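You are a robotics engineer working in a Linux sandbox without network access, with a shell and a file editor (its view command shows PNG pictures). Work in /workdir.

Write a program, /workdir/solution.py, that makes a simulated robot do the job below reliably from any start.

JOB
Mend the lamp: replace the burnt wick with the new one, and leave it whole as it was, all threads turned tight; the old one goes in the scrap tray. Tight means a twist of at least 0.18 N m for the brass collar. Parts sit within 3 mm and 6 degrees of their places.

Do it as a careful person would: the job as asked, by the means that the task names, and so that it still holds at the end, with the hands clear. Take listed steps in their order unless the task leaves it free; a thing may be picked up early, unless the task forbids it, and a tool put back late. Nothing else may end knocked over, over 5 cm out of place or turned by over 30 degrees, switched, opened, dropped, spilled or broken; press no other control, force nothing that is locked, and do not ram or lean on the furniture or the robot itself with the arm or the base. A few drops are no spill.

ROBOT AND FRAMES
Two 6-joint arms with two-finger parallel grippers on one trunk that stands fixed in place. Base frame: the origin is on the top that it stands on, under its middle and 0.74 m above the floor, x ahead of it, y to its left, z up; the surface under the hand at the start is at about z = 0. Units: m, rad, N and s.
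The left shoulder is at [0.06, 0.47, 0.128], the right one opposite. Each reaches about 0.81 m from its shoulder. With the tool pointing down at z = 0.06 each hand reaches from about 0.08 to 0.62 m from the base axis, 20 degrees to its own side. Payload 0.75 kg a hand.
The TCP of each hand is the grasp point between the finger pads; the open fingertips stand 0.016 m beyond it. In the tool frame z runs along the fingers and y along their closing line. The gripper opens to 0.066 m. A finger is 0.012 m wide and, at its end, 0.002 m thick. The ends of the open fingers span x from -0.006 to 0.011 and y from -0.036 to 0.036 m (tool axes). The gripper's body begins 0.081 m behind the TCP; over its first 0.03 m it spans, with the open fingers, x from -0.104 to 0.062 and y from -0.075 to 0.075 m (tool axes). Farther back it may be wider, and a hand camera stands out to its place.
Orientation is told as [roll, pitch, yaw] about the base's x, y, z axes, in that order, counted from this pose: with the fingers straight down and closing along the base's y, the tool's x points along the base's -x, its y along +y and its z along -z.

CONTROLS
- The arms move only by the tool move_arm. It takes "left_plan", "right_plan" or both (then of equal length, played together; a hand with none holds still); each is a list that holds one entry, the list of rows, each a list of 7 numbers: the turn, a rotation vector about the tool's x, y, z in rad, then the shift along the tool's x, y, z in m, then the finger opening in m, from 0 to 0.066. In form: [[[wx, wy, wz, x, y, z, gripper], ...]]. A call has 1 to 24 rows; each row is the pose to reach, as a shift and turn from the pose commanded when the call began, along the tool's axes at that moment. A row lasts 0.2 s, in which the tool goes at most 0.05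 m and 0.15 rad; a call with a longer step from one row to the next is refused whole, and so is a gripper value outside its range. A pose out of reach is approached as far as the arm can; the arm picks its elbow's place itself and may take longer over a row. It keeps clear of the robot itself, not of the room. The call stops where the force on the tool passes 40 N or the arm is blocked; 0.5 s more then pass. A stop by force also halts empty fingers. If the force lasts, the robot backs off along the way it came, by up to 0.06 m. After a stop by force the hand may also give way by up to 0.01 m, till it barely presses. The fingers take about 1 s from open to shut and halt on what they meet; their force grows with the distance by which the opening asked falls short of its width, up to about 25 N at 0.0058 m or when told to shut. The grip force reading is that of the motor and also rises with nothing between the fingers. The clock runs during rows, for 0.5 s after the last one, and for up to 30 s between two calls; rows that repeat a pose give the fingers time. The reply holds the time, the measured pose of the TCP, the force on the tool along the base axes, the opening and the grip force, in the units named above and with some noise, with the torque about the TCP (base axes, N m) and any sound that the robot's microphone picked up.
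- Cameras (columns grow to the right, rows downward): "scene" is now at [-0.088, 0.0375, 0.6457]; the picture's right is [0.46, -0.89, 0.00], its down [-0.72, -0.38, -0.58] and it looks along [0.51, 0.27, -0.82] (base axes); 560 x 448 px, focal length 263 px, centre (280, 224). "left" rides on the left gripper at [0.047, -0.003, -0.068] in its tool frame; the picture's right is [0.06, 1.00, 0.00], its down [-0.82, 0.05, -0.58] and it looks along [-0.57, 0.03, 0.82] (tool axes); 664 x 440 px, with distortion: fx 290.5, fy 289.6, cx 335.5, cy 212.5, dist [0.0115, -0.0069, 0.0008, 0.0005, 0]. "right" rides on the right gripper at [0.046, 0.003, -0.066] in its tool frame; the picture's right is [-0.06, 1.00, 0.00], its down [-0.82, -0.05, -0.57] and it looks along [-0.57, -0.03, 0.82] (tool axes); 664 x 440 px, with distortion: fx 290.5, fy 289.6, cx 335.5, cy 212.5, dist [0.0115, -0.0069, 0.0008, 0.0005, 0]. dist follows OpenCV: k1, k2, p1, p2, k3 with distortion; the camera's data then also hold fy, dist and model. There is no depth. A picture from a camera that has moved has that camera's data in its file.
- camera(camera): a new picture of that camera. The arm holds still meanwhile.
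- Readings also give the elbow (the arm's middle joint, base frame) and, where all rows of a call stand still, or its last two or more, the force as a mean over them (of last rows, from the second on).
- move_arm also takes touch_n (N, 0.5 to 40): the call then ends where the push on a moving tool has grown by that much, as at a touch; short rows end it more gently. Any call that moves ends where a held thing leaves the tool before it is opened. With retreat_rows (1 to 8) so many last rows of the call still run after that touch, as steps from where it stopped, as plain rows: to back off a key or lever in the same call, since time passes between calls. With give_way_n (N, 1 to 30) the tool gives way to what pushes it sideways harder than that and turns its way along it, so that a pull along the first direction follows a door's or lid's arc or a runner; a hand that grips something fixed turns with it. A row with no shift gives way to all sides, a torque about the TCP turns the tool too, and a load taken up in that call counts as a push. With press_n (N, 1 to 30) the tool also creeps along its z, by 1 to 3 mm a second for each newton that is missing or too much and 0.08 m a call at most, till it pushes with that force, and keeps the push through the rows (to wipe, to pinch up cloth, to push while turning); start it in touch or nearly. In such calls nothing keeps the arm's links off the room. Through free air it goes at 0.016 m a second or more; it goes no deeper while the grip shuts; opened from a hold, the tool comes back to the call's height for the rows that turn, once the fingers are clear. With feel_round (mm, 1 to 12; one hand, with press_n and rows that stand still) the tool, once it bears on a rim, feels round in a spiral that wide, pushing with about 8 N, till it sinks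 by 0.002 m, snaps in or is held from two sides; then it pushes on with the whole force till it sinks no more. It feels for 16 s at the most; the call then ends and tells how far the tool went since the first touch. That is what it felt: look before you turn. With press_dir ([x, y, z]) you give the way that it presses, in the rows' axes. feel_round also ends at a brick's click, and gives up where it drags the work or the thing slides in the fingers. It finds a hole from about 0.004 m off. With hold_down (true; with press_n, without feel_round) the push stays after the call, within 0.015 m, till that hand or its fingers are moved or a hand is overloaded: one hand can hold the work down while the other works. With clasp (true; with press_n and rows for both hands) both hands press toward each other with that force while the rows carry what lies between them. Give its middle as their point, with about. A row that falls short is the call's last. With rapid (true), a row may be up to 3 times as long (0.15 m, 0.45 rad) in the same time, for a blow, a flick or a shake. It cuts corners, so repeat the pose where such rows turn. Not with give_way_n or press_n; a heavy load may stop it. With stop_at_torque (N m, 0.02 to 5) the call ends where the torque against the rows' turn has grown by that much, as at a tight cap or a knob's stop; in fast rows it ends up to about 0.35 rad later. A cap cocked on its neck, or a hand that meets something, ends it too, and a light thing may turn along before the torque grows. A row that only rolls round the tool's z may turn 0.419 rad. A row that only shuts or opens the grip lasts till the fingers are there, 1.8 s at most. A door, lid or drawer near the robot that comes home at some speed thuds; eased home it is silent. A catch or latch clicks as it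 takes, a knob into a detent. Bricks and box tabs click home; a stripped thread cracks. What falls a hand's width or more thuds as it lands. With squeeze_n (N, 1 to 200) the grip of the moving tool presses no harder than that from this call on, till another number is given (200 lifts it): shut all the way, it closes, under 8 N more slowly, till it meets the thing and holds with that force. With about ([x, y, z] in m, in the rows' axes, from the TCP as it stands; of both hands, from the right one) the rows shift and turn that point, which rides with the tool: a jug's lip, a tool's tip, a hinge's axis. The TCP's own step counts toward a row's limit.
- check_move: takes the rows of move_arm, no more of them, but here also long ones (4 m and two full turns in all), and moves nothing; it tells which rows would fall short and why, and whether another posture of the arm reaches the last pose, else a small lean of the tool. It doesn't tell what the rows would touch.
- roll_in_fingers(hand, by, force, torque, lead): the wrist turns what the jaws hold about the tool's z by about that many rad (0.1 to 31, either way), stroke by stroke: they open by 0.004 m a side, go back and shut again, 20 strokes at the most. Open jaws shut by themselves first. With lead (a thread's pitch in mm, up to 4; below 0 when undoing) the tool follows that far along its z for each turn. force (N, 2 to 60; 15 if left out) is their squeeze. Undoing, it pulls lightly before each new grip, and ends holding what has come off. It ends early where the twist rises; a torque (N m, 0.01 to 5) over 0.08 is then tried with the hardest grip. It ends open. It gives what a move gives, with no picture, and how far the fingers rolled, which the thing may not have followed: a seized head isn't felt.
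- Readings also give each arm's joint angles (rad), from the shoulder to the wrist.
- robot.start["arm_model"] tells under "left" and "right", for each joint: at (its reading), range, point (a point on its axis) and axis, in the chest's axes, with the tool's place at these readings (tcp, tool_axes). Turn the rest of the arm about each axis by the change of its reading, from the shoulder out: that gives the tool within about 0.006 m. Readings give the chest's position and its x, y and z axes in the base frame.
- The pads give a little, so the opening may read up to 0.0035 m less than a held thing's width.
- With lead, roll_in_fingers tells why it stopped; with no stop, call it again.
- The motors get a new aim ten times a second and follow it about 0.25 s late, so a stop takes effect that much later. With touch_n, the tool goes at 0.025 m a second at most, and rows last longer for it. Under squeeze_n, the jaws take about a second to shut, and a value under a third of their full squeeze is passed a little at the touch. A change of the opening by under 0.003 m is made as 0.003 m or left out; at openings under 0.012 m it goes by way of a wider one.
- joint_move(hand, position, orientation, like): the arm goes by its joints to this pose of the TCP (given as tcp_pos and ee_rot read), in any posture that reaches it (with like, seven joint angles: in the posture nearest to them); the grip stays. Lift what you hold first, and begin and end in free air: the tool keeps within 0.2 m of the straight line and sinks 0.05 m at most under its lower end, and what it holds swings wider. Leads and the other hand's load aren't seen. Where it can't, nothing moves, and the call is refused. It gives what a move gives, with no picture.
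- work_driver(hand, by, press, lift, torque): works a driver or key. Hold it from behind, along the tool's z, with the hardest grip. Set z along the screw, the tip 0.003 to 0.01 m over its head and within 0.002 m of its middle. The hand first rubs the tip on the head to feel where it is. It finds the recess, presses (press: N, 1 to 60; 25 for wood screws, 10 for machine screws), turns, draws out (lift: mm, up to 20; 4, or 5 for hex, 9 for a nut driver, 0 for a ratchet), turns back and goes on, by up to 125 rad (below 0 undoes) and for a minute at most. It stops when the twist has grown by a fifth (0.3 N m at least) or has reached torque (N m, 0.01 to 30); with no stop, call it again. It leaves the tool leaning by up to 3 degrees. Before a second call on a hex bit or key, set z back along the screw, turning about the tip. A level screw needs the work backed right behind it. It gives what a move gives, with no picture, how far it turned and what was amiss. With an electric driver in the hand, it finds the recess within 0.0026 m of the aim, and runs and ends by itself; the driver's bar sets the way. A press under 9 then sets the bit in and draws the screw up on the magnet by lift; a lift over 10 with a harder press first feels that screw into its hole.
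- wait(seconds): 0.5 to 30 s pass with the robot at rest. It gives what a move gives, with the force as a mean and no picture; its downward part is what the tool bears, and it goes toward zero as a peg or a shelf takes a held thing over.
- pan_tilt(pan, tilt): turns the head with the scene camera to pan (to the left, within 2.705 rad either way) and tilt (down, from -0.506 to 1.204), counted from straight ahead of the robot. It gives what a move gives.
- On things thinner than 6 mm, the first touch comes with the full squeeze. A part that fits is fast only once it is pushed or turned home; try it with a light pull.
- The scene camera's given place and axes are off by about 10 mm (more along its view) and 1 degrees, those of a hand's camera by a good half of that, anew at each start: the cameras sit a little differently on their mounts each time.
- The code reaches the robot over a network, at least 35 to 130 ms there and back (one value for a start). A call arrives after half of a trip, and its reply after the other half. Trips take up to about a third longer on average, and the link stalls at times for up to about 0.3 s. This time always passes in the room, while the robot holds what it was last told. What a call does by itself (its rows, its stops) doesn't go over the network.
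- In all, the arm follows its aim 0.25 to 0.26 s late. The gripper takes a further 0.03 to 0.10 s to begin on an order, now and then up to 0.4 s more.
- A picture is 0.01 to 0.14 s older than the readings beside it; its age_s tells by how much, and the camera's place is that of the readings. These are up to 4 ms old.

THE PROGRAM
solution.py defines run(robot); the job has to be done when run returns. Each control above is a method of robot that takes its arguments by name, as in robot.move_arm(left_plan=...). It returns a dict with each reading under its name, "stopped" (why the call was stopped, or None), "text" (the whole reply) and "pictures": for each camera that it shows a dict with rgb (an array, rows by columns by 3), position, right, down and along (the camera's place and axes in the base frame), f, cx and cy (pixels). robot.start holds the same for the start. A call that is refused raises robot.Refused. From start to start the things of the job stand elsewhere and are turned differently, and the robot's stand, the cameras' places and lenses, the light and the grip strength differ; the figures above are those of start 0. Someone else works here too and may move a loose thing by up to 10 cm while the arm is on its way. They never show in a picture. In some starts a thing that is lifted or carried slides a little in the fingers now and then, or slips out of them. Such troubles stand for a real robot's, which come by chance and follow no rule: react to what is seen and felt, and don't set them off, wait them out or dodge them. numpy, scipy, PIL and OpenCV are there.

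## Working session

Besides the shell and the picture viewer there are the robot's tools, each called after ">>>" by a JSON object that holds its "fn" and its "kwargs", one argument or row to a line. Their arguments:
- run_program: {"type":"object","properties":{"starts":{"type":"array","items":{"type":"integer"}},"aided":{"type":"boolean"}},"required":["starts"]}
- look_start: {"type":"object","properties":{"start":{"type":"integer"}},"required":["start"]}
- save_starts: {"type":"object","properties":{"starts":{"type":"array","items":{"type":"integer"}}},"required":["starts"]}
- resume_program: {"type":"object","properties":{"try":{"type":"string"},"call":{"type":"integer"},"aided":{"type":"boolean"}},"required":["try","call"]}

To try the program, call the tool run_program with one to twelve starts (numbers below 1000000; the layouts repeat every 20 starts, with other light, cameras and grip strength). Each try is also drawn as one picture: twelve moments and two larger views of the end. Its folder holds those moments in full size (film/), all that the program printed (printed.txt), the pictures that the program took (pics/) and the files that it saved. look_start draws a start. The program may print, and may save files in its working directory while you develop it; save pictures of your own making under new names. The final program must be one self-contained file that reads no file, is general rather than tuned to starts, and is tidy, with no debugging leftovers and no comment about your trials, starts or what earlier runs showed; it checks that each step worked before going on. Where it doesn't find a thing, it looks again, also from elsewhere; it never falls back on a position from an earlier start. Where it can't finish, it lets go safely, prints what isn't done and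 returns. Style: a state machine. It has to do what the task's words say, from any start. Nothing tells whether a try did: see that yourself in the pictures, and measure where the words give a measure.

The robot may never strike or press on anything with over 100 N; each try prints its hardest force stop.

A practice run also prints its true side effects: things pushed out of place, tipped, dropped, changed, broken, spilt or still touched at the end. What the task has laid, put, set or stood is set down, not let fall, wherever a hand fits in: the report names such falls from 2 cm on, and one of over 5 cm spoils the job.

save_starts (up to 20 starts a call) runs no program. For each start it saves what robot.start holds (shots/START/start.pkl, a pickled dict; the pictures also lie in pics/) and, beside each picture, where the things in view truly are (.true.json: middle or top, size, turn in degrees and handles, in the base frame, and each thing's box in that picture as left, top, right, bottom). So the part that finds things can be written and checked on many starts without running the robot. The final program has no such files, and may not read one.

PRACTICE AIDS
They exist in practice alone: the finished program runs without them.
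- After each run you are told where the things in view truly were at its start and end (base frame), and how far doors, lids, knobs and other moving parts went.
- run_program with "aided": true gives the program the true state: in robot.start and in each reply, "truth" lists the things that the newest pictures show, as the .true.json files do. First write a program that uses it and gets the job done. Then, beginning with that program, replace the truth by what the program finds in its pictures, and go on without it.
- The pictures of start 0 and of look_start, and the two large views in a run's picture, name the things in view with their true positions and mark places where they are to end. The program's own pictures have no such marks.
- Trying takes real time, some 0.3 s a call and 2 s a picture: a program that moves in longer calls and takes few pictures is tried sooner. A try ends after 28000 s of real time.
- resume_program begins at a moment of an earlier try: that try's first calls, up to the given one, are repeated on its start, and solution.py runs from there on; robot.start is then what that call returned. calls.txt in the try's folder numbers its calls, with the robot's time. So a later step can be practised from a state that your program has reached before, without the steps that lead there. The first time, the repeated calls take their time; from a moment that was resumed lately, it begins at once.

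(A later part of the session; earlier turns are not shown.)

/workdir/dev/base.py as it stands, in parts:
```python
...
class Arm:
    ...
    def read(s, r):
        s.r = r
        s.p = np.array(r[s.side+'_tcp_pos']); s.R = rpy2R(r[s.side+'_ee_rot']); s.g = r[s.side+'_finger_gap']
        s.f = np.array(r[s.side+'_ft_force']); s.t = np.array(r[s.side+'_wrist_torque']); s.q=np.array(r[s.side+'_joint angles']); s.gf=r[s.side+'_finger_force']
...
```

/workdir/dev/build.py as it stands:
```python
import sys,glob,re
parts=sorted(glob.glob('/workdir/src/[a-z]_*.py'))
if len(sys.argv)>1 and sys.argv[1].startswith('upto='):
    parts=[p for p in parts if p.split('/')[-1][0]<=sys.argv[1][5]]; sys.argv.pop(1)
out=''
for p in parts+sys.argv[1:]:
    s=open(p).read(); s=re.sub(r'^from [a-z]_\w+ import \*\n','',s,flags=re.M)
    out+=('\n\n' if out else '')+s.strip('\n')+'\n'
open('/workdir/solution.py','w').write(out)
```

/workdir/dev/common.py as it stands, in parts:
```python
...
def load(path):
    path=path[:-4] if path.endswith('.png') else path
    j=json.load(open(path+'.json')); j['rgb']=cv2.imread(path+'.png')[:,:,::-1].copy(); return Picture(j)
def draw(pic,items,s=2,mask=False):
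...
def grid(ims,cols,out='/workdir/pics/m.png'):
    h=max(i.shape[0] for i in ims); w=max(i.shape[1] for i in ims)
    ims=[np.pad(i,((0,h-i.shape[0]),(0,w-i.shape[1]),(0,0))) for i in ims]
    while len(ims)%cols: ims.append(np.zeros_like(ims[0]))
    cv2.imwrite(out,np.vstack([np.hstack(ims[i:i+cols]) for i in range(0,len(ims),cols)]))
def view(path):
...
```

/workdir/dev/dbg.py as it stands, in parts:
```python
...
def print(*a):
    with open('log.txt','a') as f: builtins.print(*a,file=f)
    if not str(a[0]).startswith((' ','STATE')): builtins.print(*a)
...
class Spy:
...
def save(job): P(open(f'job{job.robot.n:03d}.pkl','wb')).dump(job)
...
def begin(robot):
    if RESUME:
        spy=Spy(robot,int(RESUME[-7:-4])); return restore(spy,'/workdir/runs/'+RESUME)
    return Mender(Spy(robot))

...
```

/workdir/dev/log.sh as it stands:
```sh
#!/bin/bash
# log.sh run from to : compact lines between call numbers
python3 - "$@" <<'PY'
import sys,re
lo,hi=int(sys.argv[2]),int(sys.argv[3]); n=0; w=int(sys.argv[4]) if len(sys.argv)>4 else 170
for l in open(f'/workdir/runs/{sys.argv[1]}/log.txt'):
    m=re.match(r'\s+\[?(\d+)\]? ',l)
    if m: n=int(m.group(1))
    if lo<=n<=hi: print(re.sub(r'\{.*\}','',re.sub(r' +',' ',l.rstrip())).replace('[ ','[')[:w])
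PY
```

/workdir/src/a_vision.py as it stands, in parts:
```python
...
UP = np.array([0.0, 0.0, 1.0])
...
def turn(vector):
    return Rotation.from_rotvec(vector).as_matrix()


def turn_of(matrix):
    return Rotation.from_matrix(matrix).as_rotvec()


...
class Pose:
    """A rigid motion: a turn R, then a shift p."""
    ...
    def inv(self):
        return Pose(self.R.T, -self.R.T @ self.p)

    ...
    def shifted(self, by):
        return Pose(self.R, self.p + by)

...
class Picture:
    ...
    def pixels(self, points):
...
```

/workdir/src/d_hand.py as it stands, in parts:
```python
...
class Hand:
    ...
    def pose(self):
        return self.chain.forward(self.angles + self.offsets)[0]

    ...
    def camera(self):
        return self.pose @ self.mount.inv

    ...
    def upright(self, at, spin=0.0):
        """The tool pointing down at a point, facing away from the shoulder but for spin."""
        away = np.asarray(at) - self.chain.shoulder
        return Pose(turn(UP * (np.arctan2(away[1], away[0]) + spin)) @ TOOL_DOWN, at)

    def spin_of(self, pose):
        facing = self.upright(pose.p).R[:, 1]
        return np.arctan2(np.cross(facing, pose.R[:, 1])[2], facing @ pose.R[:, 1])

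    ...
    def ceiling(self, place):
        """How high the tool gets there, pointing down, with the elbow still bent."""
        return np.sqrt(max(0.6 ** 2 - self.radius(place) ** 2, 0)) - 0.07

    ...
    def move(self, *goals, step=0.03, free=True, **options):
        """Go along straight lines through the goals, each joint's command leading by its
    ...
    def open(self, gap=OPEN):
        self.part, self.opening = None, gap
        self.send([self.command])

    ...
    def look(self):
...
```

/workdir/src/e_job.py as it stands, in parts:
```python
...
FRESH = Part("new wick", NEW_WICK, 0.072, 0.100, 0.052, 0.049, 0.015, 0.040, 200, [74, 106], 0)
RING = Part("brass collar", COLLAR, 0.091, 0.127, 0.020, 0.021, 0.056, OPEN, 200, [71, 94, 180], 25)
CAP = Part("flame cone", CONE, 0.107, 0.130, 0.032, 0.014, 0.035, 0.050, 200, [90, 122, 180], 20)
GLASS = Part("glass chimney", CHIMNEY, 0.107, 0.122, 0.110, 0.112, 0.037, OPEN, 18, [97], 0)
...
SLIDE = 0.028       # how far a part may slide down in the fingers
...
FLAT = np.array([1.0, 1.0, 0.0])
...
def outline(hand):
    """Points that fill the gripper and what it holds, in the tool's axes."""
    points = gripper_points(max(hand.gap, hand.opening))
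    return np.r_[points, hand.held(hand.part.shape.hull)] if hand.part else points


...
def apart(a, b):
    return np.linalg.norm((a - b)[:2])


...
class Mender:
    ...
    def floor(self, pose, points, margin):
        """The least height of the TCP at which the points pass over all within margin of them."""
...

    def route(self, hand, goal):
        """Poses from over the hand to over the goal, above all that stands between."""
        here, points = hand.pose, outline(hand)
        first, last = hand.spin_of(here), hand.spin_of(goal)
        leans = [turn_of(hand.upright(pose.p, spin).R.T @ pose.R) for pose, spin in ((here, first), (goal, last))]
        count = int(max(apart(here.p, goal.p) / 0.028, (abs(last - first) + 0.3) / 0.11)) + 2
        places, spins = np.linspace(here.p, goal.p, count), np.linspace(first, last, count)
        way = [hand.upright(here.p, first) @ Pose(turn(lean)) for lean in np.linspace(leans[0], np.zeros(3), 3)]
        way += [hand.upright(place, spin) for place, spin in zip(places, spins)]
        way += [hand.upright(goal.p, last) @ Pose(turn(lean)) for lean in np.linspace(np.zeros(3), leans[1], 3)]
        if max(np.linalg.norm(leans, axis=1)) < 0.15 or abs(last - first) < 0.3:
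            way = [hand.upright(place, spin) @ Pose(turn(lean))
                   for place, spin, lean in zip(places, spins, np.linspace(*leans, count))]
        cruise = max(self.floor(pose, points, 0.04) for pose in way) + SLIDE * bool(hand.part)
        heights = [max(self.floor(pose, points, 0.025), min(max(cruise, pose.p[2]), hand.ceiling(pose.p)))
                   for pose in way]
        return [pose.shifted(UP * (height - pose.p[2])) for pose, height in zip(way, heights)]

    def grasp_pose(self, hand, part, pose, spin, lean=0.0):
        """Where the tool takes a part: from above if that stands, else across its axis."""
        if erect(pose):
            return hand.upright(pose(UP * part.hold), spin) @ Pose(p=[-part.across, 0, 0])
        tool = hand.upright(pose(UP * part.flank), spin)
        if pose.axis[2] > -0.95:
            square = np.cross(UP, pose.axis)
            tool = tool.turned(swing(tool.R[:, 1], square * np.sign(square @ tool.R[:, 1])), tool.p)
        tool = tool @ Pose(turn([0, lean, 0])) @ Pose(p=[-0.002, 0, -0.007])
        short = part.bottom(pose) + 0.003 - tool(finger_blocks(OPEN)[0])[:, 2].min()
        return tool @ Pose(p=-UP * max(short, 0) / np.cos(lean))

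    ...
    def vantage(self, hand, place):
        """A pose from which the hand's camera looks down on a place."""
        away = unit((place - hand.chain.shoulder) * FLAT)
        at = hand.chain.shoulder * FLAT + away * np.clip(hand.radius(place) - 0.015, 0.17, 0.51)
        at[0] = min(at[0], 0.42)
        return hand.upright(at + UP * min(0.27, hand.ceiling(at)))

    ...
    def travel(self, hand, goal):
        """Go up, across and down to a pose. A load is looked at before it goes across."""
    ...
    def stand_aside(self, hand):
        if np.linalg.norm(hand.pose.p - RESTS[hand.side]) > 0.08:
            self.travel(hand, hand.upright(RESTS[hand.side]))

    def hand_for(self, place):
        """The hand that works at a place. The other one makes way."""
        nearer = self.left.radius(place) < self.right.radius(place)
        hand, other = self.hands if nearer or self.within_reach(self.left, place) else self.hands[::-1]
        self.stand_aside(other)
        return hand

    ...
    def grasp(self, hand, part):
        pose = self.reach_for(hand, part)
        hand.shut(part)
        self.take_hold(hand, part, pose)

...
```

```bash
cd /workdir; dev/sum.sh 019 | cut -c1-900; ls runs/019_start11 | head -80 | tr '\n' ' '; grep -n "slipped" -B6 -A6 runs/019_start13/log.txt | cut -c1-220 | head -60
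```

```text
== 019_start10
survey0 lift_off1 [TROUBLE 9 the glass chimney is not seen in the lamp] retreat9 seek10 lift_off12 [TROUBLE 17 the glass chimney is not seen in the lamp] retreat17 seek18 lift_off20 [TROUBLE 25 the glass chimney is not seen in the lamp] retreat25 seek26 lift_off28 park39 lift_off53 park63 unscrew79 park140 lift_off154 scrap167 pick_up184 pass_on198 pick_up212 fit224 pick_up257 fit266 tighten290 pick_up342 fit352 pick_up381 fit390 finish416
== 019_start11
survey0 lift_off1 park11 lift_off25 park34 unscrew50 park105 lift_off120 scrap130 pick_up147 pass_on163 pick_up180 fit191 pick_up215 fit224 tighten251 pick_up301 fit311 pick_up338 fit347 finish374
== 019_start12
survey0 lift_off1 park14 lift_off29 park39 unscrew54 park113 lift_off127 scrap139 pick_up154 fit169 pick_up199 fit208 tighten234 pick_up288 fit300 pick_up326 [TROUBLE 329 the glass chimney does not stand where it did] retreat329 seek330 pick_up337 fit348 finish369
== 019_start13
survey0 lift_off1 park15 lift_off29 park39 unscrew53 park108 lift_off123 scrap136 pick_up154 fit170 pick_up198 fit207 [TROUBLE 208 the brass collar slipped out of the fingers] retreat208 seek209 pick_up212 [TROUBLE 212 a pose is out of the left arm's reach] retreat212 pick_up212 [TROUBLE 212 a pose is out of the left arm's reach] retreat212 pick_up212 [TROUBLE 212 a pose is out of the left arm's reach] retreat212 pick_up212 [TROUBLE 212 a pose is out of the left arm's reach] retreat212 pick_up212 [TROUBLE 212 a pose is out of the left arm's reach] give_up212
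   slide 207 pick_up COL 20 -> 45 tilt 0
== 019_start14
survey0 lift_off1 park13 lift_off27 park36 unscrew51 park103 lift_off117 scrap128 pick_up144 pass_on159 pick_up176 fit187 pick_up215 fit224 tighten248 pick_up295 fit305 pick_up333 fit342 finish364
== 019_start15
survey0 lift_off2 park16 lift_off31 park41 unscrew57 park111 lift_off126 scrap136 pick_up154 [TROUBLE 159 the new wick does not stand where it did] retreat159 seek159 pick_up170 fit179 pick_up204 fit213 tighten240 pick_up293 fit305 pick_up336 fit347 finish370
== 019_start16
survey0 lift_off1 park16 lift_off29 park38 unscrew53 park112 lift_off127 scrap137 pick_up154 fit169 pick_up196 fit207 tighten234 pick_up281 fit291 pick_up319 fit328 finish353
== 019_start17
survey0 lift_off1 park13 lift_off29 park38 unscrew52 park101 [TROUBLE 104 the brass collar slipped out of the fingers] retreat104 seek104 pick_up110 [TROUBLE 113 the brass collar does not lie where it did] retreat113 seek114 pick_up121 [TROUBLE 124 the brass collar does not lie where it did] retreat124 seek124 pick_up139 [TROUBLE 155 the fingers missed the brass collar] retreat155 seek156 pick_up159 [TROUBLE 162 the brass collar does not lie where it did] retreat162 seek162 pick_up165 [TROUBLE 169 the brass collar does not lie where it did] retreat169 seek169 pick_up172 [TROUBLE 180 the brass collar does not lie where it did] give_up180 [Not done: the burnt wick is not in the scrap tray; the brass collar is not in place over a new wick; the flame cone is not in place over a new wick; the glass chimney is not in place over a new wick; the new wick is not in the lamp; the brass collar is n
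== 019_start18
survey0 lift_off1 park12 lift_off27 park36 unscrew51 park105 lift_off121 scrap133 pick_up151 fit166 pick_up198 fit207 tighten233 pick_up286 fit296 pick_up320 fit329 finish354
== 019_start19
survey0 lift_off3 park16 lift_off29 park38 unscrew53 park108 lift_off122 scrap132 pick_up148 pass_on163 pick_up180 fit196 pick_up229 [TROUBLE 241 the hand does not come to rest over the brass collar] retreat241 pick_up242 [TROUBLE 250 the brass collar is not between the fingers] retreat250 pick_up250 [TROUBLE 258 the brass collar is not between the fingers] retreat258 pick_up258 [TROUBLE 266 the brass collar is not between the fingers] retreat266 pick_up266 [TROUBLE 274 the brass collar is not between the fingers] retreat274 pick_up274 [TROUBLE 282 the brass collar is not between the fingers] give_up282
arm.pkl calls.txt film film.png job000.pkl job001.pkl job011.pkl job025.pkl job034.pkl job050.pkl job105.pkl job120.pkl job130.pkl job147.pkl job163.pkl job180.pkl job191.pkl job215.pkl job224.pkl job251.pkl job301.pkl job311.pkl job338.pkl job347.pkl job374.pkl log.txt pics printed.txt solution.py v003.pkl v005.pkl v008.pkl v013.pkl v016.pkl v025.pkl v028.pkl v031.pkl v036.pkl v039.pkl v050.pkl v054.pkl v057.pkl v059.pkl v061.pkl v069.pkl v072.pkl v077.pkl v081.pkl v084.pkl v088.pkl v090.pkl v094.pkl v097.pkl v101.pkl v103.pkl v107.pkl v110.pkl v120.pkl v124.pkl v127.pkl v132.pkl v135.pkl v136.pkl v139.pkl v147.pkl v152.pkl v155.pkl v158.pkl v160.pkl v165.pkl v168.pkl v178.pkl v183.pkl v185.pkl v188.pkl v193.pkl v196.pkl v198.pkl v215.pkl v218.pkl 266-      [204] COLLAR m=0.68 s=0.68 n=683 at=[160.2  39.6   1.3] d=[ 0.3 -0.3  0.5] tilt=[ 0.3 -0.4]
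267-  205 l shut.relax n=1 p=[160.5  39.8  20.6] ax=[-0.0  0.1] s=-0.00 gap=65.5 b=-4.4 tz=-0.02   
268-  206 l grasp.shut n=1 p=[160.4  39.5  20.6] ax=[-0.0  0.0] s=-0.01 gap=54.0 b=-2.7 tz=-0.01  {'squeeze_n': 200} 
269-  207 l pick_up n=4 p=[160.1  39.8  44.7] ax=[-0.0 -0.1] s=-0.01 gap=55.2 b=-6.7 tz=0.03   | COL(144, 38) z0 y-149 t0
270-STATE fit call 207
271-  208 l fit.travel n=8 p=[159.8  40.7  49.9] ax=[-0.2  0.2] s=-0.01 gap=0.0 b=-3.3 tz=-0.01 stopped in row 1 (left hand): the held thing left the tool;   | COL(140, 37) z0 y-152 t0
272:TROUBLE 208 the brass collar slipped out of the fingers
273-STATE retreat call 208
274-  209 l retreat.back_off n=2 p=[160.5  37.6  69.4] ax=[-0.1 -0.6] s=-0.01 gap=0.0 b=-7.9 tz=-0.01   
275-STATE seek call 209
276-  210 l recognise.travel n=6 p=[155.8  56.7 272.0] ax=[ 0.2 -0.3] s=0.00 gap=66.0 b=-1.5 tz=-0.05   
277-  211 l recognise.travel n=1 p=[156.8  54.8 270.5] ax=[-0.0  0.0] s=-0.01 gap=66.0 b=-1.3 tz=0.05   
278-      [212] COLLAR m=0.83 s=0.83 n=71 at=[154.4  41.1  32.7] d=[0.1 0.1 0.4] tilt=[-0.1 -0.2]
```

```bash
cd /workdir; cp -r src src_old3; cat > dev/drop.py <<'EOF'
RESUME='019_start16/job154.pkl'
def snap(job,hand,tag):
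    pic=hand.look(); pic.rec['truth']=job.robot.full; pic.rec['job']=tag
    pickle.dump(pic.rec,open(f"v{pic.rec['n']:03d}.pkl",'wb'))
_ga=Spy.__getattr__
def ga(s,name):
    f=_ga(s,name)
    def call(**kw):
        r=f(**kw)
        if r.get('truth'): s.full=r['truth']
        return r
    return call
Spy.__getattr__=ga
def drop(job,part,place,height,spin,lean):
    hand=job.hand_for(job.loose[part].p)
    job.grasp(hand,part); del job.loose[part]
    hand.move(hand.pose.shifted(UP*0.025),step=0.008)
    goal=hand.upright(np.array([*place,height]),spin)@Pose(turn([0,lean,0]))
    job.travel(hand,goal)
    hand.open(); job.robot.wait(seconds=3)
    hand.move(hand.pose@Pose(p=-UP*0.03)); 
    job.last[part]=goal.p
    for off in ([0,0,0],[0.05,0.04,0]):
        job.travel(hand,job.vantage(hand,goal.p*FLAT+off)); snap(job,hand,part.name)
    save(job)
def run(robot):
    job=begin(robot)
    print('loose',{p.name:(q.p*1000).round() for p,q in job.loose.items()},job.lamp,job.tray)
    for a in PLAN: drop(job,*a)
    job.stand_aside(job.left)
    job.robot.camera(camera='scene'); save(job)
EOF
cat > dev/p1.py <<'EOF'
PLAN=[(RING,(0.30,0.56),0.075,0,1.0),(CAP,(0.36,0.27),0.07,0,1.0),(GLASS,(0.2,0.22),0.12,0,0.7),(FRESH,(0.2,-0.02),0.075,0,0.7)]
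EOF
grep -n "COL(\|CONE(\|CHIM(\|NEW(\|TRAY(\|BASE(" runs/019_start16/log.txt | awk -F: '$1<230' | grep -o "\(COL\|CONE\|CHIM\|NEW\|TRAY\|BASE\)([^|]*" | awk '{split($1,a,"("); last[a[1]]=$0} END{for(k in last) print last[k]}'; head -5 runs/019_start16/calls.txt; sed -n 154,156p runs/019_start16/calls.txt | cut -c1-200
```

```text
NEW(190, -8) z140 y133 t1
CHIM(298, 290) z0 y-74 t0
BASE(293, 157) z0 y-87 t0
COL(120, 193) z0 y-157 t0
CONE(136, 287) z0 y-103 t0
TRAY(255, 460) z0 y-90 t0 
1 0.1 s camera
2 4.0 s move_arm
3 5.0 s move_arm
4 5.1 s camera
5 7.0 s move_arm
154 196.8 s camera
155 198.2 s move_arm
156 202.8 s move_arm
```

View /workdir/runs/019_start17/film.png

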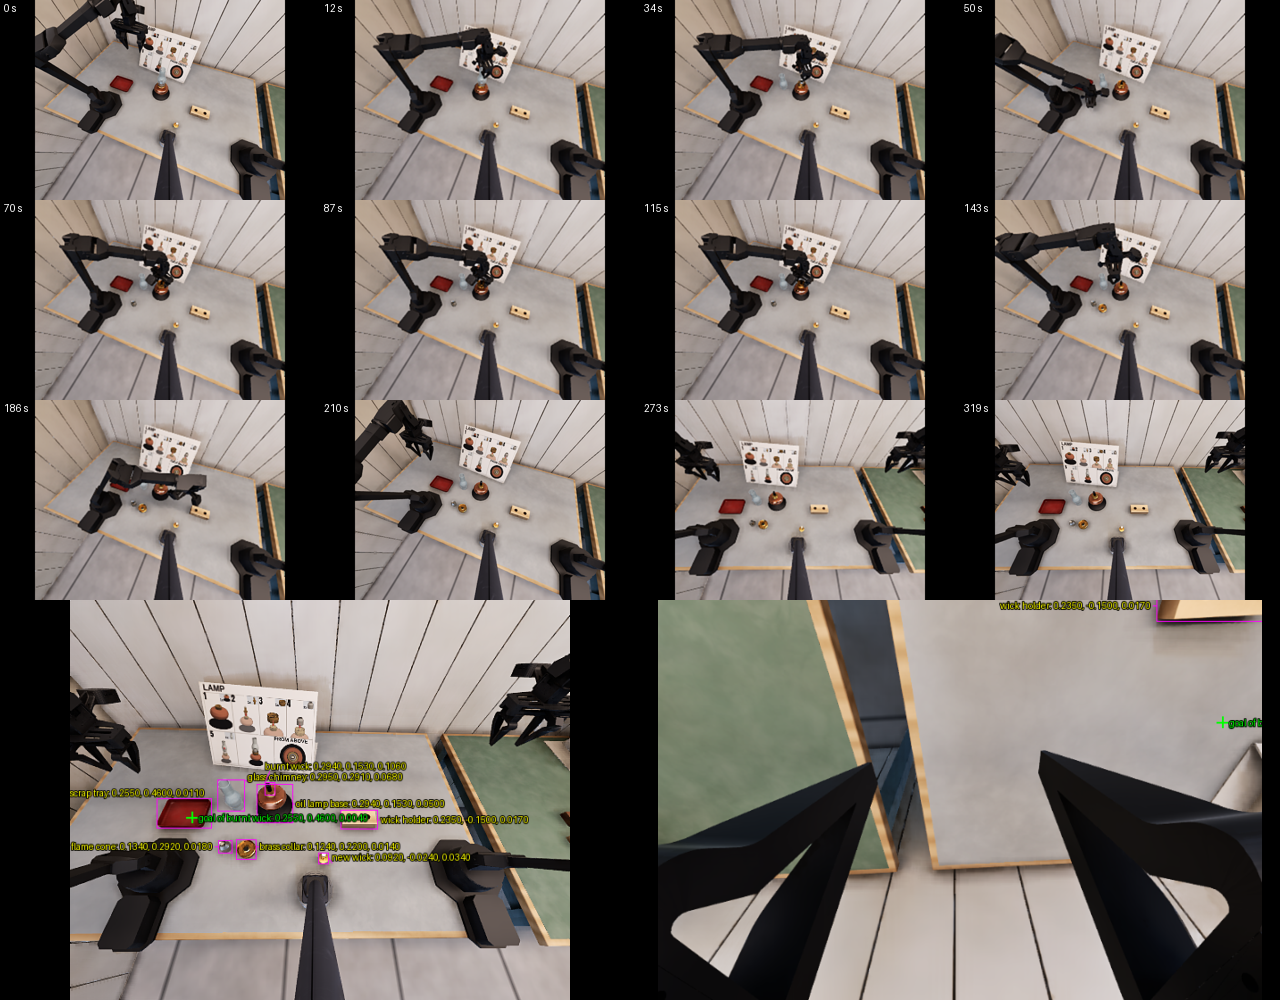

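```bash
cd /workdir; cat > dev/p1.py <<'EOF'
PLAN=[(GLASS,(0.27,0.30),0.125,0,0.45),(RING,(0.15,0.14),0.06,0,1.1),(CAP,(0.15,0.25),0.06,0,1.2),(FRESH,(0.2,0.0),0.075,0,0.6)]
EOF
python3 dev/build.py dev/dbg.py dev/drop.py dev/p1.py
```

```text
(no output)
```

>>> {"fn": "resume_program", "kwargs": {
  "try": "019_start16",
  "call": 154,
  "aided": true
}}

```text
start 16: the program crashed; ended at 241 s after 38 calls; force stops 0; side effects: lamp collar is still touched; picture: runs/020_start16/film.png
truly, at the start (base frame, m): new wick middle [0.189, -0.011, 0.034], turned 133.0 degrees; flame cone middle [0.295, 0.15, 0.124], turned -90.0 degrees; glass chimney middle [0.295, 0.15, 0.174], turned -90.0 degrees; brass collar middle [0.295, 0.15, 0.105], turned -90.0 degrees; lamp scrap top [0.255, 0.46, 0.004], turned -90.0 degrees; scrap tray middle [0.255, 0.46, 0.011], turned -90.0 degrees; leaflet middle [0.526, 0.19, 0.133], turned -98.0 degrees; oil lamp base middle [0.295, 0.15, 0.05], turned -90.0 degrees; wick holder middle [0.235, -0.15, 0.017], turned -90.0 degrees
truly, at the end (base frame, m): new wick middle [0.189, -0.011, 0.034], turned 133.0 degrees; flame cone middle [0.136, 0.287, 0.018], turned -103.0 degrees; glass chimney middle [0.337, 0.285, 0.028], turned -125.0 degrees; brass collar middle [0.121, 0.195, 0.225], turned -157.0 degrees; burnt wick middle [0.255, 0.459, 0.038], turned -39.0 degrees; lamp scrap top [0.255, 0.46, 0.004], turned -90.0 degrees; oil lamp base middle [0.293, 0.157, 0.05], turned -87.0 degrees; scrap tray middle [0.255, 0.46, 0.011], turned -90.0 degrees; wick holder middle [0.235, -0.15, 0.017], turned -90.0 degrees; leaflet middle [0.526, 0.19, 0.133], turned -98.0 degrees
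loose {'new wick': array([195.0,  -4.0,  -0.0]), 'glass chimney': array([300.0, 283.0,   1.0]), 'flame cone': array([140.0, 281.0,  -0.0]), 'brass collar': array([120.0, 186.0,   0.0]), 'burnt wick': array([262.0, 451.0,   5.0])} [0.3 0.1 0.0] [0.3 0.5 0.0]
Traceback (most recent call last):
  File "solution.py", line 1678, in run
    for a in PLAN: drop(job,*a)
                   ~~~~^^^^^^^^
  File "solution.py", line 1668, in drop
    job.travel(hand,goal)
    ~~~~~~~~~~^^^^^^^^^^^
  File "solution.py", line 1146, in travel
    hand.move(*way[1:], step=0.04)
    ~~~~~~~~~^^^^^^^^^^^^^^^^^^^^^
  File "solution.py", line 654, in move
    raise Trouble(f"a pose is out of the {self.side} arm's reach")
<run_path>.Trouble: a pose is out of the left arm's reach
```

```bash
cd /workdir; python3 - <<'EOF'
import re
p='src/e_job.py'; s=open(p).read()
old=s[s.index("    def route(self"):s.index("    def grasp_pose(self")]
new='''    def route(self, hand, goal):
        """Poses from over the hand to over the goal, above all that stands between. The wrist leans only low down."""
        here, points = hand.pose, outline(hand)
        first, last = hand.spin_of(here), hand.spin_of(goal)
        ends = [turn_of(hand.upright(pose.p, spin).R.T @ pose.R) for pose, spin in ((here, first), (goal, last))]
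        count = int(max(apart(here.p, goal.p) / 0.028, (abs(last - first) + 0.3) / 0.11)) + 2
        shares, leans = np.linspace(0, 1, count), np.linspace(*ends, count)
        if max(np.linalg.norm(ends, axis=1)) > 0.15 and (abs(last - first) > 0.3 or count > 5):
            shares = np.r_[np.zeros(4), shares, np.ones(4)]
            leans = np.r_[np.linspace(ends[0], 0, 4), np.zeros((count, 3)), np.linspace(0, ends[1], 4)]
        way = [hand.upright(here.p + share * (goal.p - here.p), first + share * (last - first)) @ Pose(turn(lean))
               for share, lean in zip(shares, leans)]
        cruise = max(self.floor(pose, points, 0.04) for pose in way) + SLIDE * bool(hand.part)
        wishes = [min(max(cruise, pose.p[2]), hand.ceiling(pose.p)) if np.linalg.norm(lean) < 0.15 else pose.p[2]
                  for pose, lean in zip(way, leans)]
        return [pose.shifted(UP * (max(self.floor(pose, points, 0.025), wish) - pose.p[2]))
                for pose, wish in zip(way, wishes)]

'''
s=s.replace(old,new); open(p,'w').write(s)
EOF
cat > dev/p1.py <<'EOF'
PLAN=[(GLASS,(0.27,0.30),0.125,0,0.45),(RING,(0.15,0.14),0.06,1.3,-1.1),(CAP,(0.17,0.22),0.06,1.3,-1.2),(FRESH,(0.2,0.0),0.075,0,0.5)]
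EOF
python3 dev/build.py dev/dbg.py dev/drop.py dev/p1.py
```

```text
(no output)
```

>>> {"fn": "resume_program", "kwargs": {
  "try": "019_start16",
  "call": 154,
  "aided": true
}}

```text
start 16: the program crashed; ended at 330 s after 96 calls; force stops 0; side effects: lamp wick is still touched; picture: runs/021_start16/film.png
truly, at the start (base frame, m): new wick middle [0.189, -0.011, 0.034], turned 133.0 degrees; flame cone middle [0.295, 0.15, 0.124], turned -90.0 degrees; glass chimney middle [0.295, 0.15, 0.174], turned -90.0 degrees; brass collar middle [0.295, 0.15, 0.105], turned -90.0 degrees; lamp scrap top [0.255, 0.46, 0.004], turned -90.0 degrees; scrap tray middle [0.255, 0.46, 0.011], turned -90.0 degrees; leaflet middle [0.526, 0.19, 0.133], turned -98.0 degrees; oil lamp base middle [0.295, 0.15, 0.05], turned -90.0 degrees; wick holder middle [0.235, -0.15, 0.017], turned -90.0 degrees
truly, at the end (base frame, m): new wick middle [0.189, -0.012, 0.211], turned 133.0 degrees; flame cone middle [0.071, 0.186, 0.017], turned 158.0 degrees; glass chimney middle [0.337, 0.281, 0.028], turned -126.0 degrees; brass collar middle [0.197, 0.15, 0.014], turned -58.0 degrees; wick holder middle [0.235, -0.15, 0.017], turned -90.0 degrees; oil lamp base middle [0.293, 0.157, 0.05], turned -87.0 degrees; leaflet middle [0.526, 0.19, 0.133], turned -98.0 degrees
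loose {'new wick': array([195.0,  -4.0,  -0.0]), 'glass chimney': array([300.0, 283.0,   1.0]), 'flame cone': array([140.0, 281.0,  -0.0]), 'brass collar': array([120.0, 186.0,   0.0]), 'burnt wick': array([262.0, 451.0,   5.0])} [0.3 0.1 0.0] [0.3 0.5 0.0]
Traceback (most recent call last):
  File "solution.py", line 1678, in run
    for a in PLAN: drop(job,*a)
                   ~~~~^^^^^^^^
  File "solution.py", line 1668, in drop
    job.travel(hand,goal)
    ~~~~~~~~~~^^^^^^^^^^^
  File "solution.py", line 1146, in travel
    hand.move(*way[1:], step=0.04)
    ~~~~~~~~~^^^^^^^^^^^^^^^^^^^^^
  File "solution.py", line 654, in move
    raise Trouble(f"a pose is out of the {self.side} arm's reach")
<run_path>.Trouble: a pose is out of the left arm's reach
```

```bash
cd /workdir; dev/log.sh 021_start16 168 260 200 | grep -v "^ \[" | cut -c1-200 | grep -n "drop\|TRUE\|TEXT" | tail -42; ls runs/021_start16 | tr '\n' ' '
```

```text
1: 169 l drop.travel n=6 p=[269.8 298.6 158.3] ax=[-19.5 15.5] s=0.00 gap=36.3 b=-2.2 tz=-0.06 | CHIM(251, 320) z41 y-77 t26
2: 170 l drop.travel n=2 p=[270.5 299.2 124.0] ax=[-19.4 15.8] s=-0.00 gap=36.3 b=-1.4 tz=0.02 | CHIM(252, 321) z6 y-78 t26
3: 171 l drop.open n=1 p=[270.5 299.4 122.9] ax=[-19.4 15.9] s=-0.01 gap=65.9 b=-0.4 tz=0.03 | CHIM(337, 281) z-22 y-126 t98
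4: 173 l drop n=2 p=[282.7 289.7 151.2] ax=[-19.3 15.9] s=-0.01 gap=65.9 b=-1.6 tz=-0.02
5: 174 l drop.travel n=1 p=[283.2 289.6 165.2] ax=[-19.7 16.2] s=-0.01 gap=65.9 b=-6.9 tz=0.02
6: 175 l drop.travel n=6 p=[257.1 310.8 269.5] ax=[0.1 -0.3] s=-0.00 gap=65.9 b=-6.5 tz=0.00
7: 176 l drop.travel n=1 p=[257.7 309.8 270.0] ax=[-0.1 0.4] s=0.00 gap=65.9 b=-1.8 tz=-0.02
8: 178 l drop.travel n=3 p=[305.1 348.1 268.7] ax=[0.1 0.0] s=-0.01 gap=65.9 b=-1.0 tz=0.00
9: 179 l drop.travel n=1 p=[307.4 345.8 270.5] ax=[-0.1 0.2] s=0.00 gap=65.9 b=-1.8 tz=-0.02
18: 192 l drop n=4 p=[121.0 187.4 43.7] ax=[0.0 0.2] s=0.01 gap=54.2 b=-9.8 tz=0.03 | COL(121, 194) z24 y-156 t0
19: 193 l drop.travel n=9 p=[119.8 189.2 213.9] ax=[0.2 0.2] s=0.01 gap=54.2 b=-7.5 tz=-0.01 | COL(121, 196) z193 y-156 t0
20: TRUE COL(121, 196) z194 y-156 t0
21: 195 l drop.travel n=24 p=[149.2 138.6 176.1] ax=[20.2 -0.2] s=1.59 gap=54.2 b=-0.4 tz=0.09 | COL(152, 145) z146 y-80 t21
22: 196 l drop.travel n=8 p=[147.1 139.7 184.9] ax=[50.8 -0.4] s=2.14 gap=54.2 b=-2.6 tz=-0.10 | COL(153, 145) z146 y-85 t63
23: 197 l drop.travel n=7 p=[152.3 136.8 61.5] ax=[51.2 -0.4] s=2.49 gap=54.2 b=-1.7 tz=0.16 | COL(157, 142) z22 y-85 t63
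24: 198 l drop.open n=1 p=[152.9 136.6 60.2] ax=[51.2 -0.4] s=2.49 gap=65.9 b=-2.2 tz=0.11 | COL(197, 150) z0 y-58 t0
25: 200 l drop n=1 p=[125.4 134.5 72.5] ax=[51.3 -0.5] s=2.46 gap=65.9 b=-8.4 tz=-0.16
26: 201 l drop.travel n=6 p=[125.9 138.3 185.5] ax=[51.3 -0.3] s=2.16 gap=65.9 b=-7.9 tz=-0.14
27: 202 l drop.travel n=24 p=[139.5 148.2 209.9] ax=[-0.1 -0.1] s=0.42 gap=65.9 b=-7.3 tz=0.00
28: 203 l drop.travel n=9 p=[145.2 155.0 270.8] ax=[-0.0 -0.1] s=-0.00 gap=65.9 b=-3.2 tz=-0.02
29: 204 l drop.travel n=1 p=[146.2 154.3 270.8] ax=[0.2 -0.0] s=0.00 gap=65.9 b=-3.0 tz=-0.02
30: 206 l drop.travel n=3 p=[195.8 193.7 270.2] ax=[0.1 -0.1] s=-0.01 gap=65.9 b=-2.1 tz=0.00
31: 207 l drop.travel n=1 p=[193.3 195.1 269.5] ax=[-0.1 0.4] s=-0.00 gap=65.9 b=-4.4 tz=-0.02
39: 219 l drop n=4 p=[139.7 277.0 55.1] ax=[-0.4 -0.3] s=-0.01 gap=33.5 b=-10.9 tz=0.00 | CONE(136, 286) z24 y-103 t1
40: 220 l drop.travel n=9 p=[139.9 278.8 222.5] ax=[-0.1 -0.1] s=-0.01 gap=33.5 b=-8.6 tz=-0.02 | CONE(138, 288) z191 y-103 t0
41: TRUE CONE(138, 288) z192 y-103 t0
42: 222 l drop.travel n=24 p=[168.7 219.2 183.0] ax=[21.5 3.2] s=1.67 gap=33.5 b=-0.5 tz=0.09 | CONE(171, 227) z144 y-29 t22
43: 223 l drop.travel n=8 p=[168.4 219.2 191.7] ax=[52.5 7.8] s=2.26 gap=33.5 b=-2.0 tz=-0.07 | CONE(179, 227) z155 y-54 t68
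44: 224 l drop.travel n=7 p=[171.2 218.9 59.8] ax=[52.9 7.2] s=2.68 gap=33.5 b=-1.1 tz=0.10 | CONE(181, 226) z24 y-55 t69
45: 225 l drop.open n=1 p=[171.5 219.4 57.9] ax=[53.0 7.3] s=2.70 gap=65.5 b=-1.4 tz=0.03 | CONE(79, 182) z-4 y-22 t90
46: 227 l drop n=1 p=[144.5 212.7 67.7] ax=[53.1 7.5] s=2.67 gap=65.5 b=-8.2 tz=-0.12
47: 228 l drop.travel n=7 p=[144.7 215.7 195.5] ax=[53.1 7.8] s=2.29 gap=65.5 b=-8.0 tz=-0.06
48: 229 l drop.travel n=24 p=[157.4 227.3 207.5] ax=[0.1 0.1] s=0.43 gap=65.5 b=-7.4 tz=0.00
49: 230 l drop.travel n=9 p=[163.1 233.6 270.8] ax=[0.2 -0.2] s=0.00 gap=65.5 b=-2.9 tz=0.00
50: 231 l drop.travel n=1 p=[163.3 233.6 270.1] ax=[0.1 0.2] s=-0.01 gap=65.5 b=-1.8 tz=-0.06
51: 233 l drop.travel n=3 p=[211.7 273.6 271.1] ax=[-0.1 0.0] s=-0.00 gap=65.5 b=-2.0 tz=0.00
52: 234 l drop.travel n=1 p=[211.4 272.7 269.0] ax=[-0.0 0.0] s=-0.01 gap=65.5 b=-0.4 tz=0.02
62: 248 l drop n=4 p=[185.5 -22.8 76.5] ax=[0.1 -0.0] s=-0.00 gap=13.7 b=-7.9 tz=0.01 | NEW(190, -13) z24 y133 t1
63: 249 l drop.travel n=8 p=[184.8 -22.2 229.8] ax=[0.2 0.2] s=-0.00 gap=13.7 b=-1.6 tz=-0.02 | NEW(189, -12) z176 y133 t1
64: TRUE NEW(189, -12) z177 y133 t1
arm.pkl calls.txt film film.png job180.pkl job208.pkl job235.pkl log.txt pics printed.txt solution.py v158.pkl v161.pkl v163.pkl v168.pkl v177.pkl v180.pkl v183.pkl v186.pkl v189.pkl v194.pkl v205.pkl v208.pkl v211.pkl v213.pkl v216.pkl v221.pkl v232.pkl v235.pkl v238.pkl v242.pkl v245.pkl v250.pkl 
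```

```bash
cd /workdir/dev; cat > t32.py <<'EOF'
from common import *
from e_job import *
ims=[]
for a in sys.argv[1:]:
    D,k=a.split('/'); pic,v=view(f'../runs/{D}/v{int(k):03d}.pkl')
    ims.append(draw(pic,[],1))
    print(a,[(t['name'],np.round(t.get('centre',[0]),3),t.get('tilt')) for t in v.get('truth',[]) if t.get('tilt',0)>20])
grid(ims,2)
EOF
python3 t32.py 021_start16/177 021_start16/180 021_start16/232 021_start16/235; python3 -c "
import pickle
v=pickle.load(open('../runs/021_start16/v177.pkl','rb'))
print([t for t in v['truth'] if 'chim' in t['name']])"
```

```text
021_start16/177 [('glass chimney', array([0.337, 0.281, 0.028]), 98)]
021_start16/180 [('glass chimney', array([0.337, 0.281, 0.028]), 98)]
021_start16/232 [('flame cone', array([0.071, 0.186, 0.017]), 90), ('glass chimney', array([0.337, 0.281, 0.028]), 98)]
021_start16/235 [('flame cone', array([0.071, 0.186, 0.017]), 90), ('glass chimney', array([0.337, 0.281, 0.028]), 98)]
[{'name': 'glass chimney', 'centre': [0.337, 0.281, 0.028], 'size': [0.058, 0.058, 0.135], 'yaw': -126.0, 'tilt': 98, 'foot_top_z': [-0.022, 0.077]}]
```

View /workdir/pics/m.png

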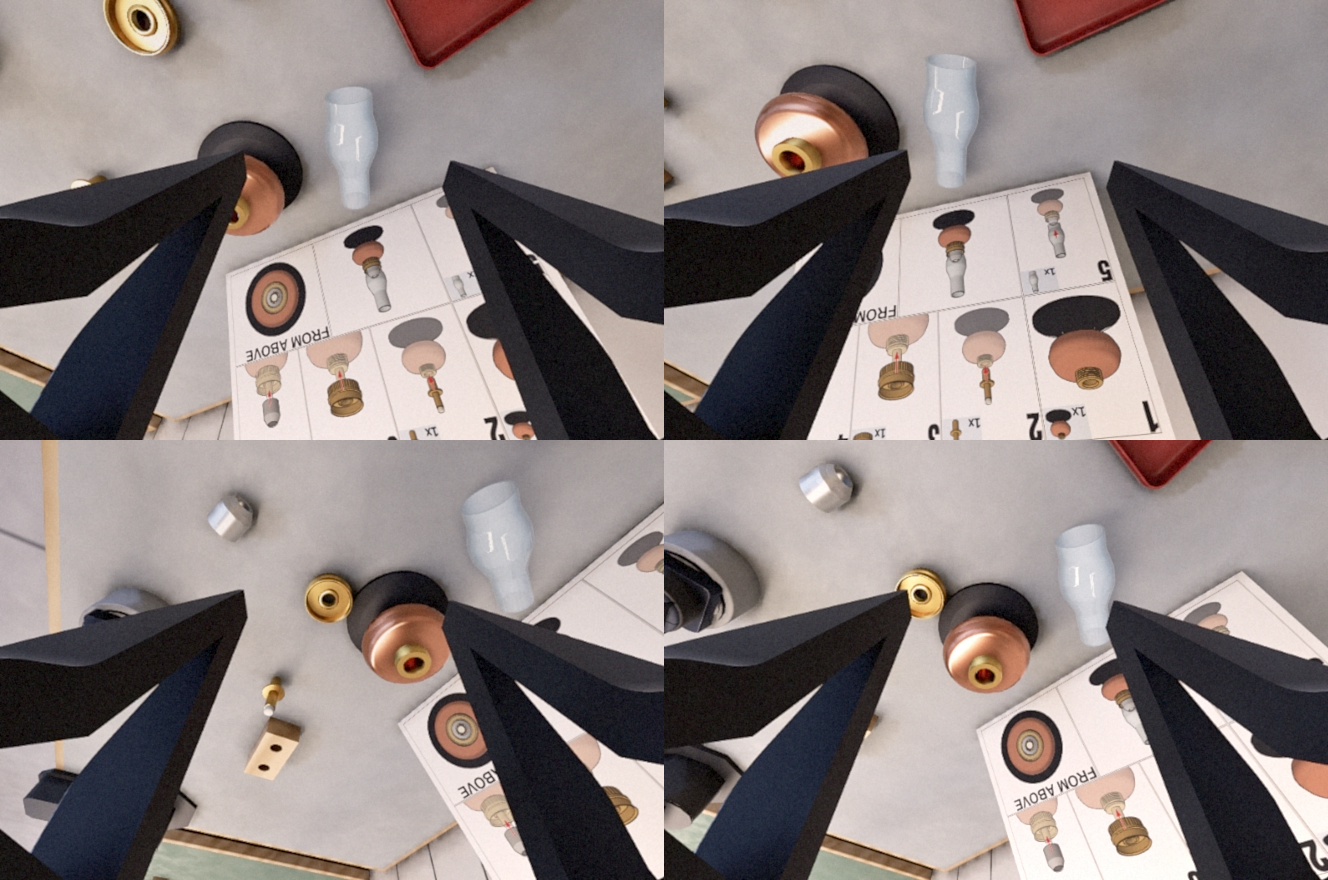

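```bash
cd /workdir; cat > dev/p2.py <<'EOF'
RESUME='021_start16/job235.pkl'
def truth_at(job,name):
    return np.array([t for t in job.robot.full if t['name']==name][0]['centre'])*FLAT+[0.004,-0.008,0]
def close(job,name,spins=(0,1.6,-1.6)):
    h=job.left; at=truth_at(job,name)
    for spin in spins:
        job.travel(h,h.upright(at+UP*0.10,spin)); snap(job,h,name)
def run(robot):
    job=begin(robot); h=job.left
    job.loose[GLASS]=Pose(turn([0,1.7,0]),[0.27,0.28,0.03]); job.loose[CAP]=Pose(p=[0.075,0.18,0]); job.loose[RING]=Pose(p=[0.2,0.142,0])
    snap(job,h,'x'); close(job,'flame cone')
    drop(job,FRESH,(0.16,0.30),0.06,1.3,-0.6); close(job,'new wick'); job.loose[FRESH]=Pose(p=truth_at(job,'new wick'))
    drop(job,RING,(0.17,0.2),0.058,1.3,-1.6); close(job,'brass collar')
    job.stand_aside(job.left)
    job.robot.camera(camera='scene'); save(job)
EOF
python3 dev/build.py dev/dbg.py dev/drop.py dev/p2.py
```

```text
(no output)
```

>>> {"fn": "resume_program", "kwargs": {
  "try": "021_start16",
  "call": 235,
  "aided": true
}}

```text
start 16: the program ran to its end; ended at 464 s after 96 calls; force stops 0; side effects: none; picture: runs/022_start16/film.png
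truly, at the start (base frame, m): new wick middle [0.189, -0.011, 0.034], turned 133.0 degrees; flame cone middle [0.295, 0.15, 0.124], turned -90.0 degrees; glass chimney middle [0.295, 0.15, 0.174], turned -90.0 degrees; brass collar middle [0.295, 0.15, 0.105], turned -90.0 degrees; lamp scrap top [0.255, 0.46, 0.004], turned -90.0 degrees; scrap tray middle [0.255, 0.46, 0.011], turned -90.0 degrees; leaflet middle [0.526, 0.19, 0.133], turned -98.0 degrees; oil lamp base middle [0.295, 0.15, 0.05], turned -90.0 degrees; wick holder middle [0.235, -0.15, 0.017], turned -90.0 degrees
truly, at the end (base frame, m): new wick middle [0.112, 0.285, 0.015], turned -32.0 degrees; flame cone middle [-0.059, 0.217, 0.018], turned 164.0 degrees; glass chimney middle [0.337, 0.281, 0.028], turned -126.0 degrees; brass collar middle [0.21, 0.195, 0.014], turned -57.0 degrees; burnt wick middle [0.255, 0.459, 0.038], turned -39.0 degrees; lamp scrap top [0.255, 0.46, 0.004], turned -90.0 degrees; scrap tray middle [0.255, 0.46, 0.011], turned -90.0 degrees; oil lamp base middle [0.293, 0.157, 0.05], turned -87.0 degrees; leaflet middle [0.526, 0.19, 0.133], turned -98.0 degrees; wick holder middle [0.235, -0.15, 0.017], turned -90.0 degrees
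```

```bash
cd /workdir; grep -o "CONE([^|]*\|COL([^|]*\|NEW([^|]*" runs/022_start16/log.txt | uniq | tr '\n' ';' | cut -c1-2500; echo; cd dev; python3 - <<'EOF'
import pickle,glob
for f in sorted(glob.glob('../runs/022_start16/v*.pkl')):
    v=pickle.load(open(f,'rb'))
    if 'job' in v: print(f[-7:-4],v['job'],end='; ')
EOF
```

```text
NEW(189, -11) z0 y133 t0 ;CONE(71, 186) z-4 y158 t90 ;COL(197, 150) z0 y-58 t0 ;NEW(190, -11) z0 y133 t0;NEW(189, -10) z24 y133 t1;NEW(189, -9) z78 y133 t1;NEW(189, -9) z79 y133 t1;NEW(158, 300) z47 y-136 t11;NEW(163, 301) z41 y-132 t34;NEW(160, 303) z3 y-132 t34;NEW(112, 285) z-14 y-32 t106;COL(197, 149) z0 y-58 t0;COL(196, 150) z22 y-59 t0;COL(196, 151) z165 y-59 t0;COL(172, 205) z54 y-55 t67;COL(173, 206) z114 y-84 t91;CONE(57, 189) z-6 y164 t85 ;COL(172, 201) z25 y-85 t92;CONE(57, 189) z-6 y164 t84 ;COL(210, 195) z0 y-57 t1;CONE(44, 188) z-4 y163 t90;CONE(-14, 204) z-1 y-16 t90;CONE(-50, 214) z-6 y164 t90;CONE(-59, 217) z-6 y164 t90;

236 x; 239 flame cone; 242 flame cone; 246 flame cone; 272 new wick; 275 new wick; 278 new wick; 280 new wick; 284 new wick; 311 brass collar; 314 brass collar; 317 brass collar; 321 brass collar; 326 brass collar; 
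```

```bash
cd /workdir/dev; cat > t33.py <<'EOF'
from common import *
from e_job import *
# crops round the true place of the part named in the view
ims=[]
for a in sys.argv[1:]:
    D,k=a.split('/'); pic,v=view(f'../runs/{D}/v{int(k):03d}.pkl')
    t=[t for t in v['truth'] if t['name']==v['job']][0]
    c=pic.pixels(Pose(*v['cam']).inv(np.array(t['centre'])+[0.004,-0.008,0])); s=2
    im=np.pad(draw(pic,[],s),((400,400),(400,400),(0,0))); x,y=np.int32(c*s)+400
    im=im[y-170:y+170,x-170:x+170].copy(); cv2.putText(im,f'{k}',(4,14),0,0.5,(0,255,0),1); ims.append(im)
grid(ims,3)
EOF
python3 t33.py 022_start16/{239,242,246,278,280,284}
```

```text
(no output)
```

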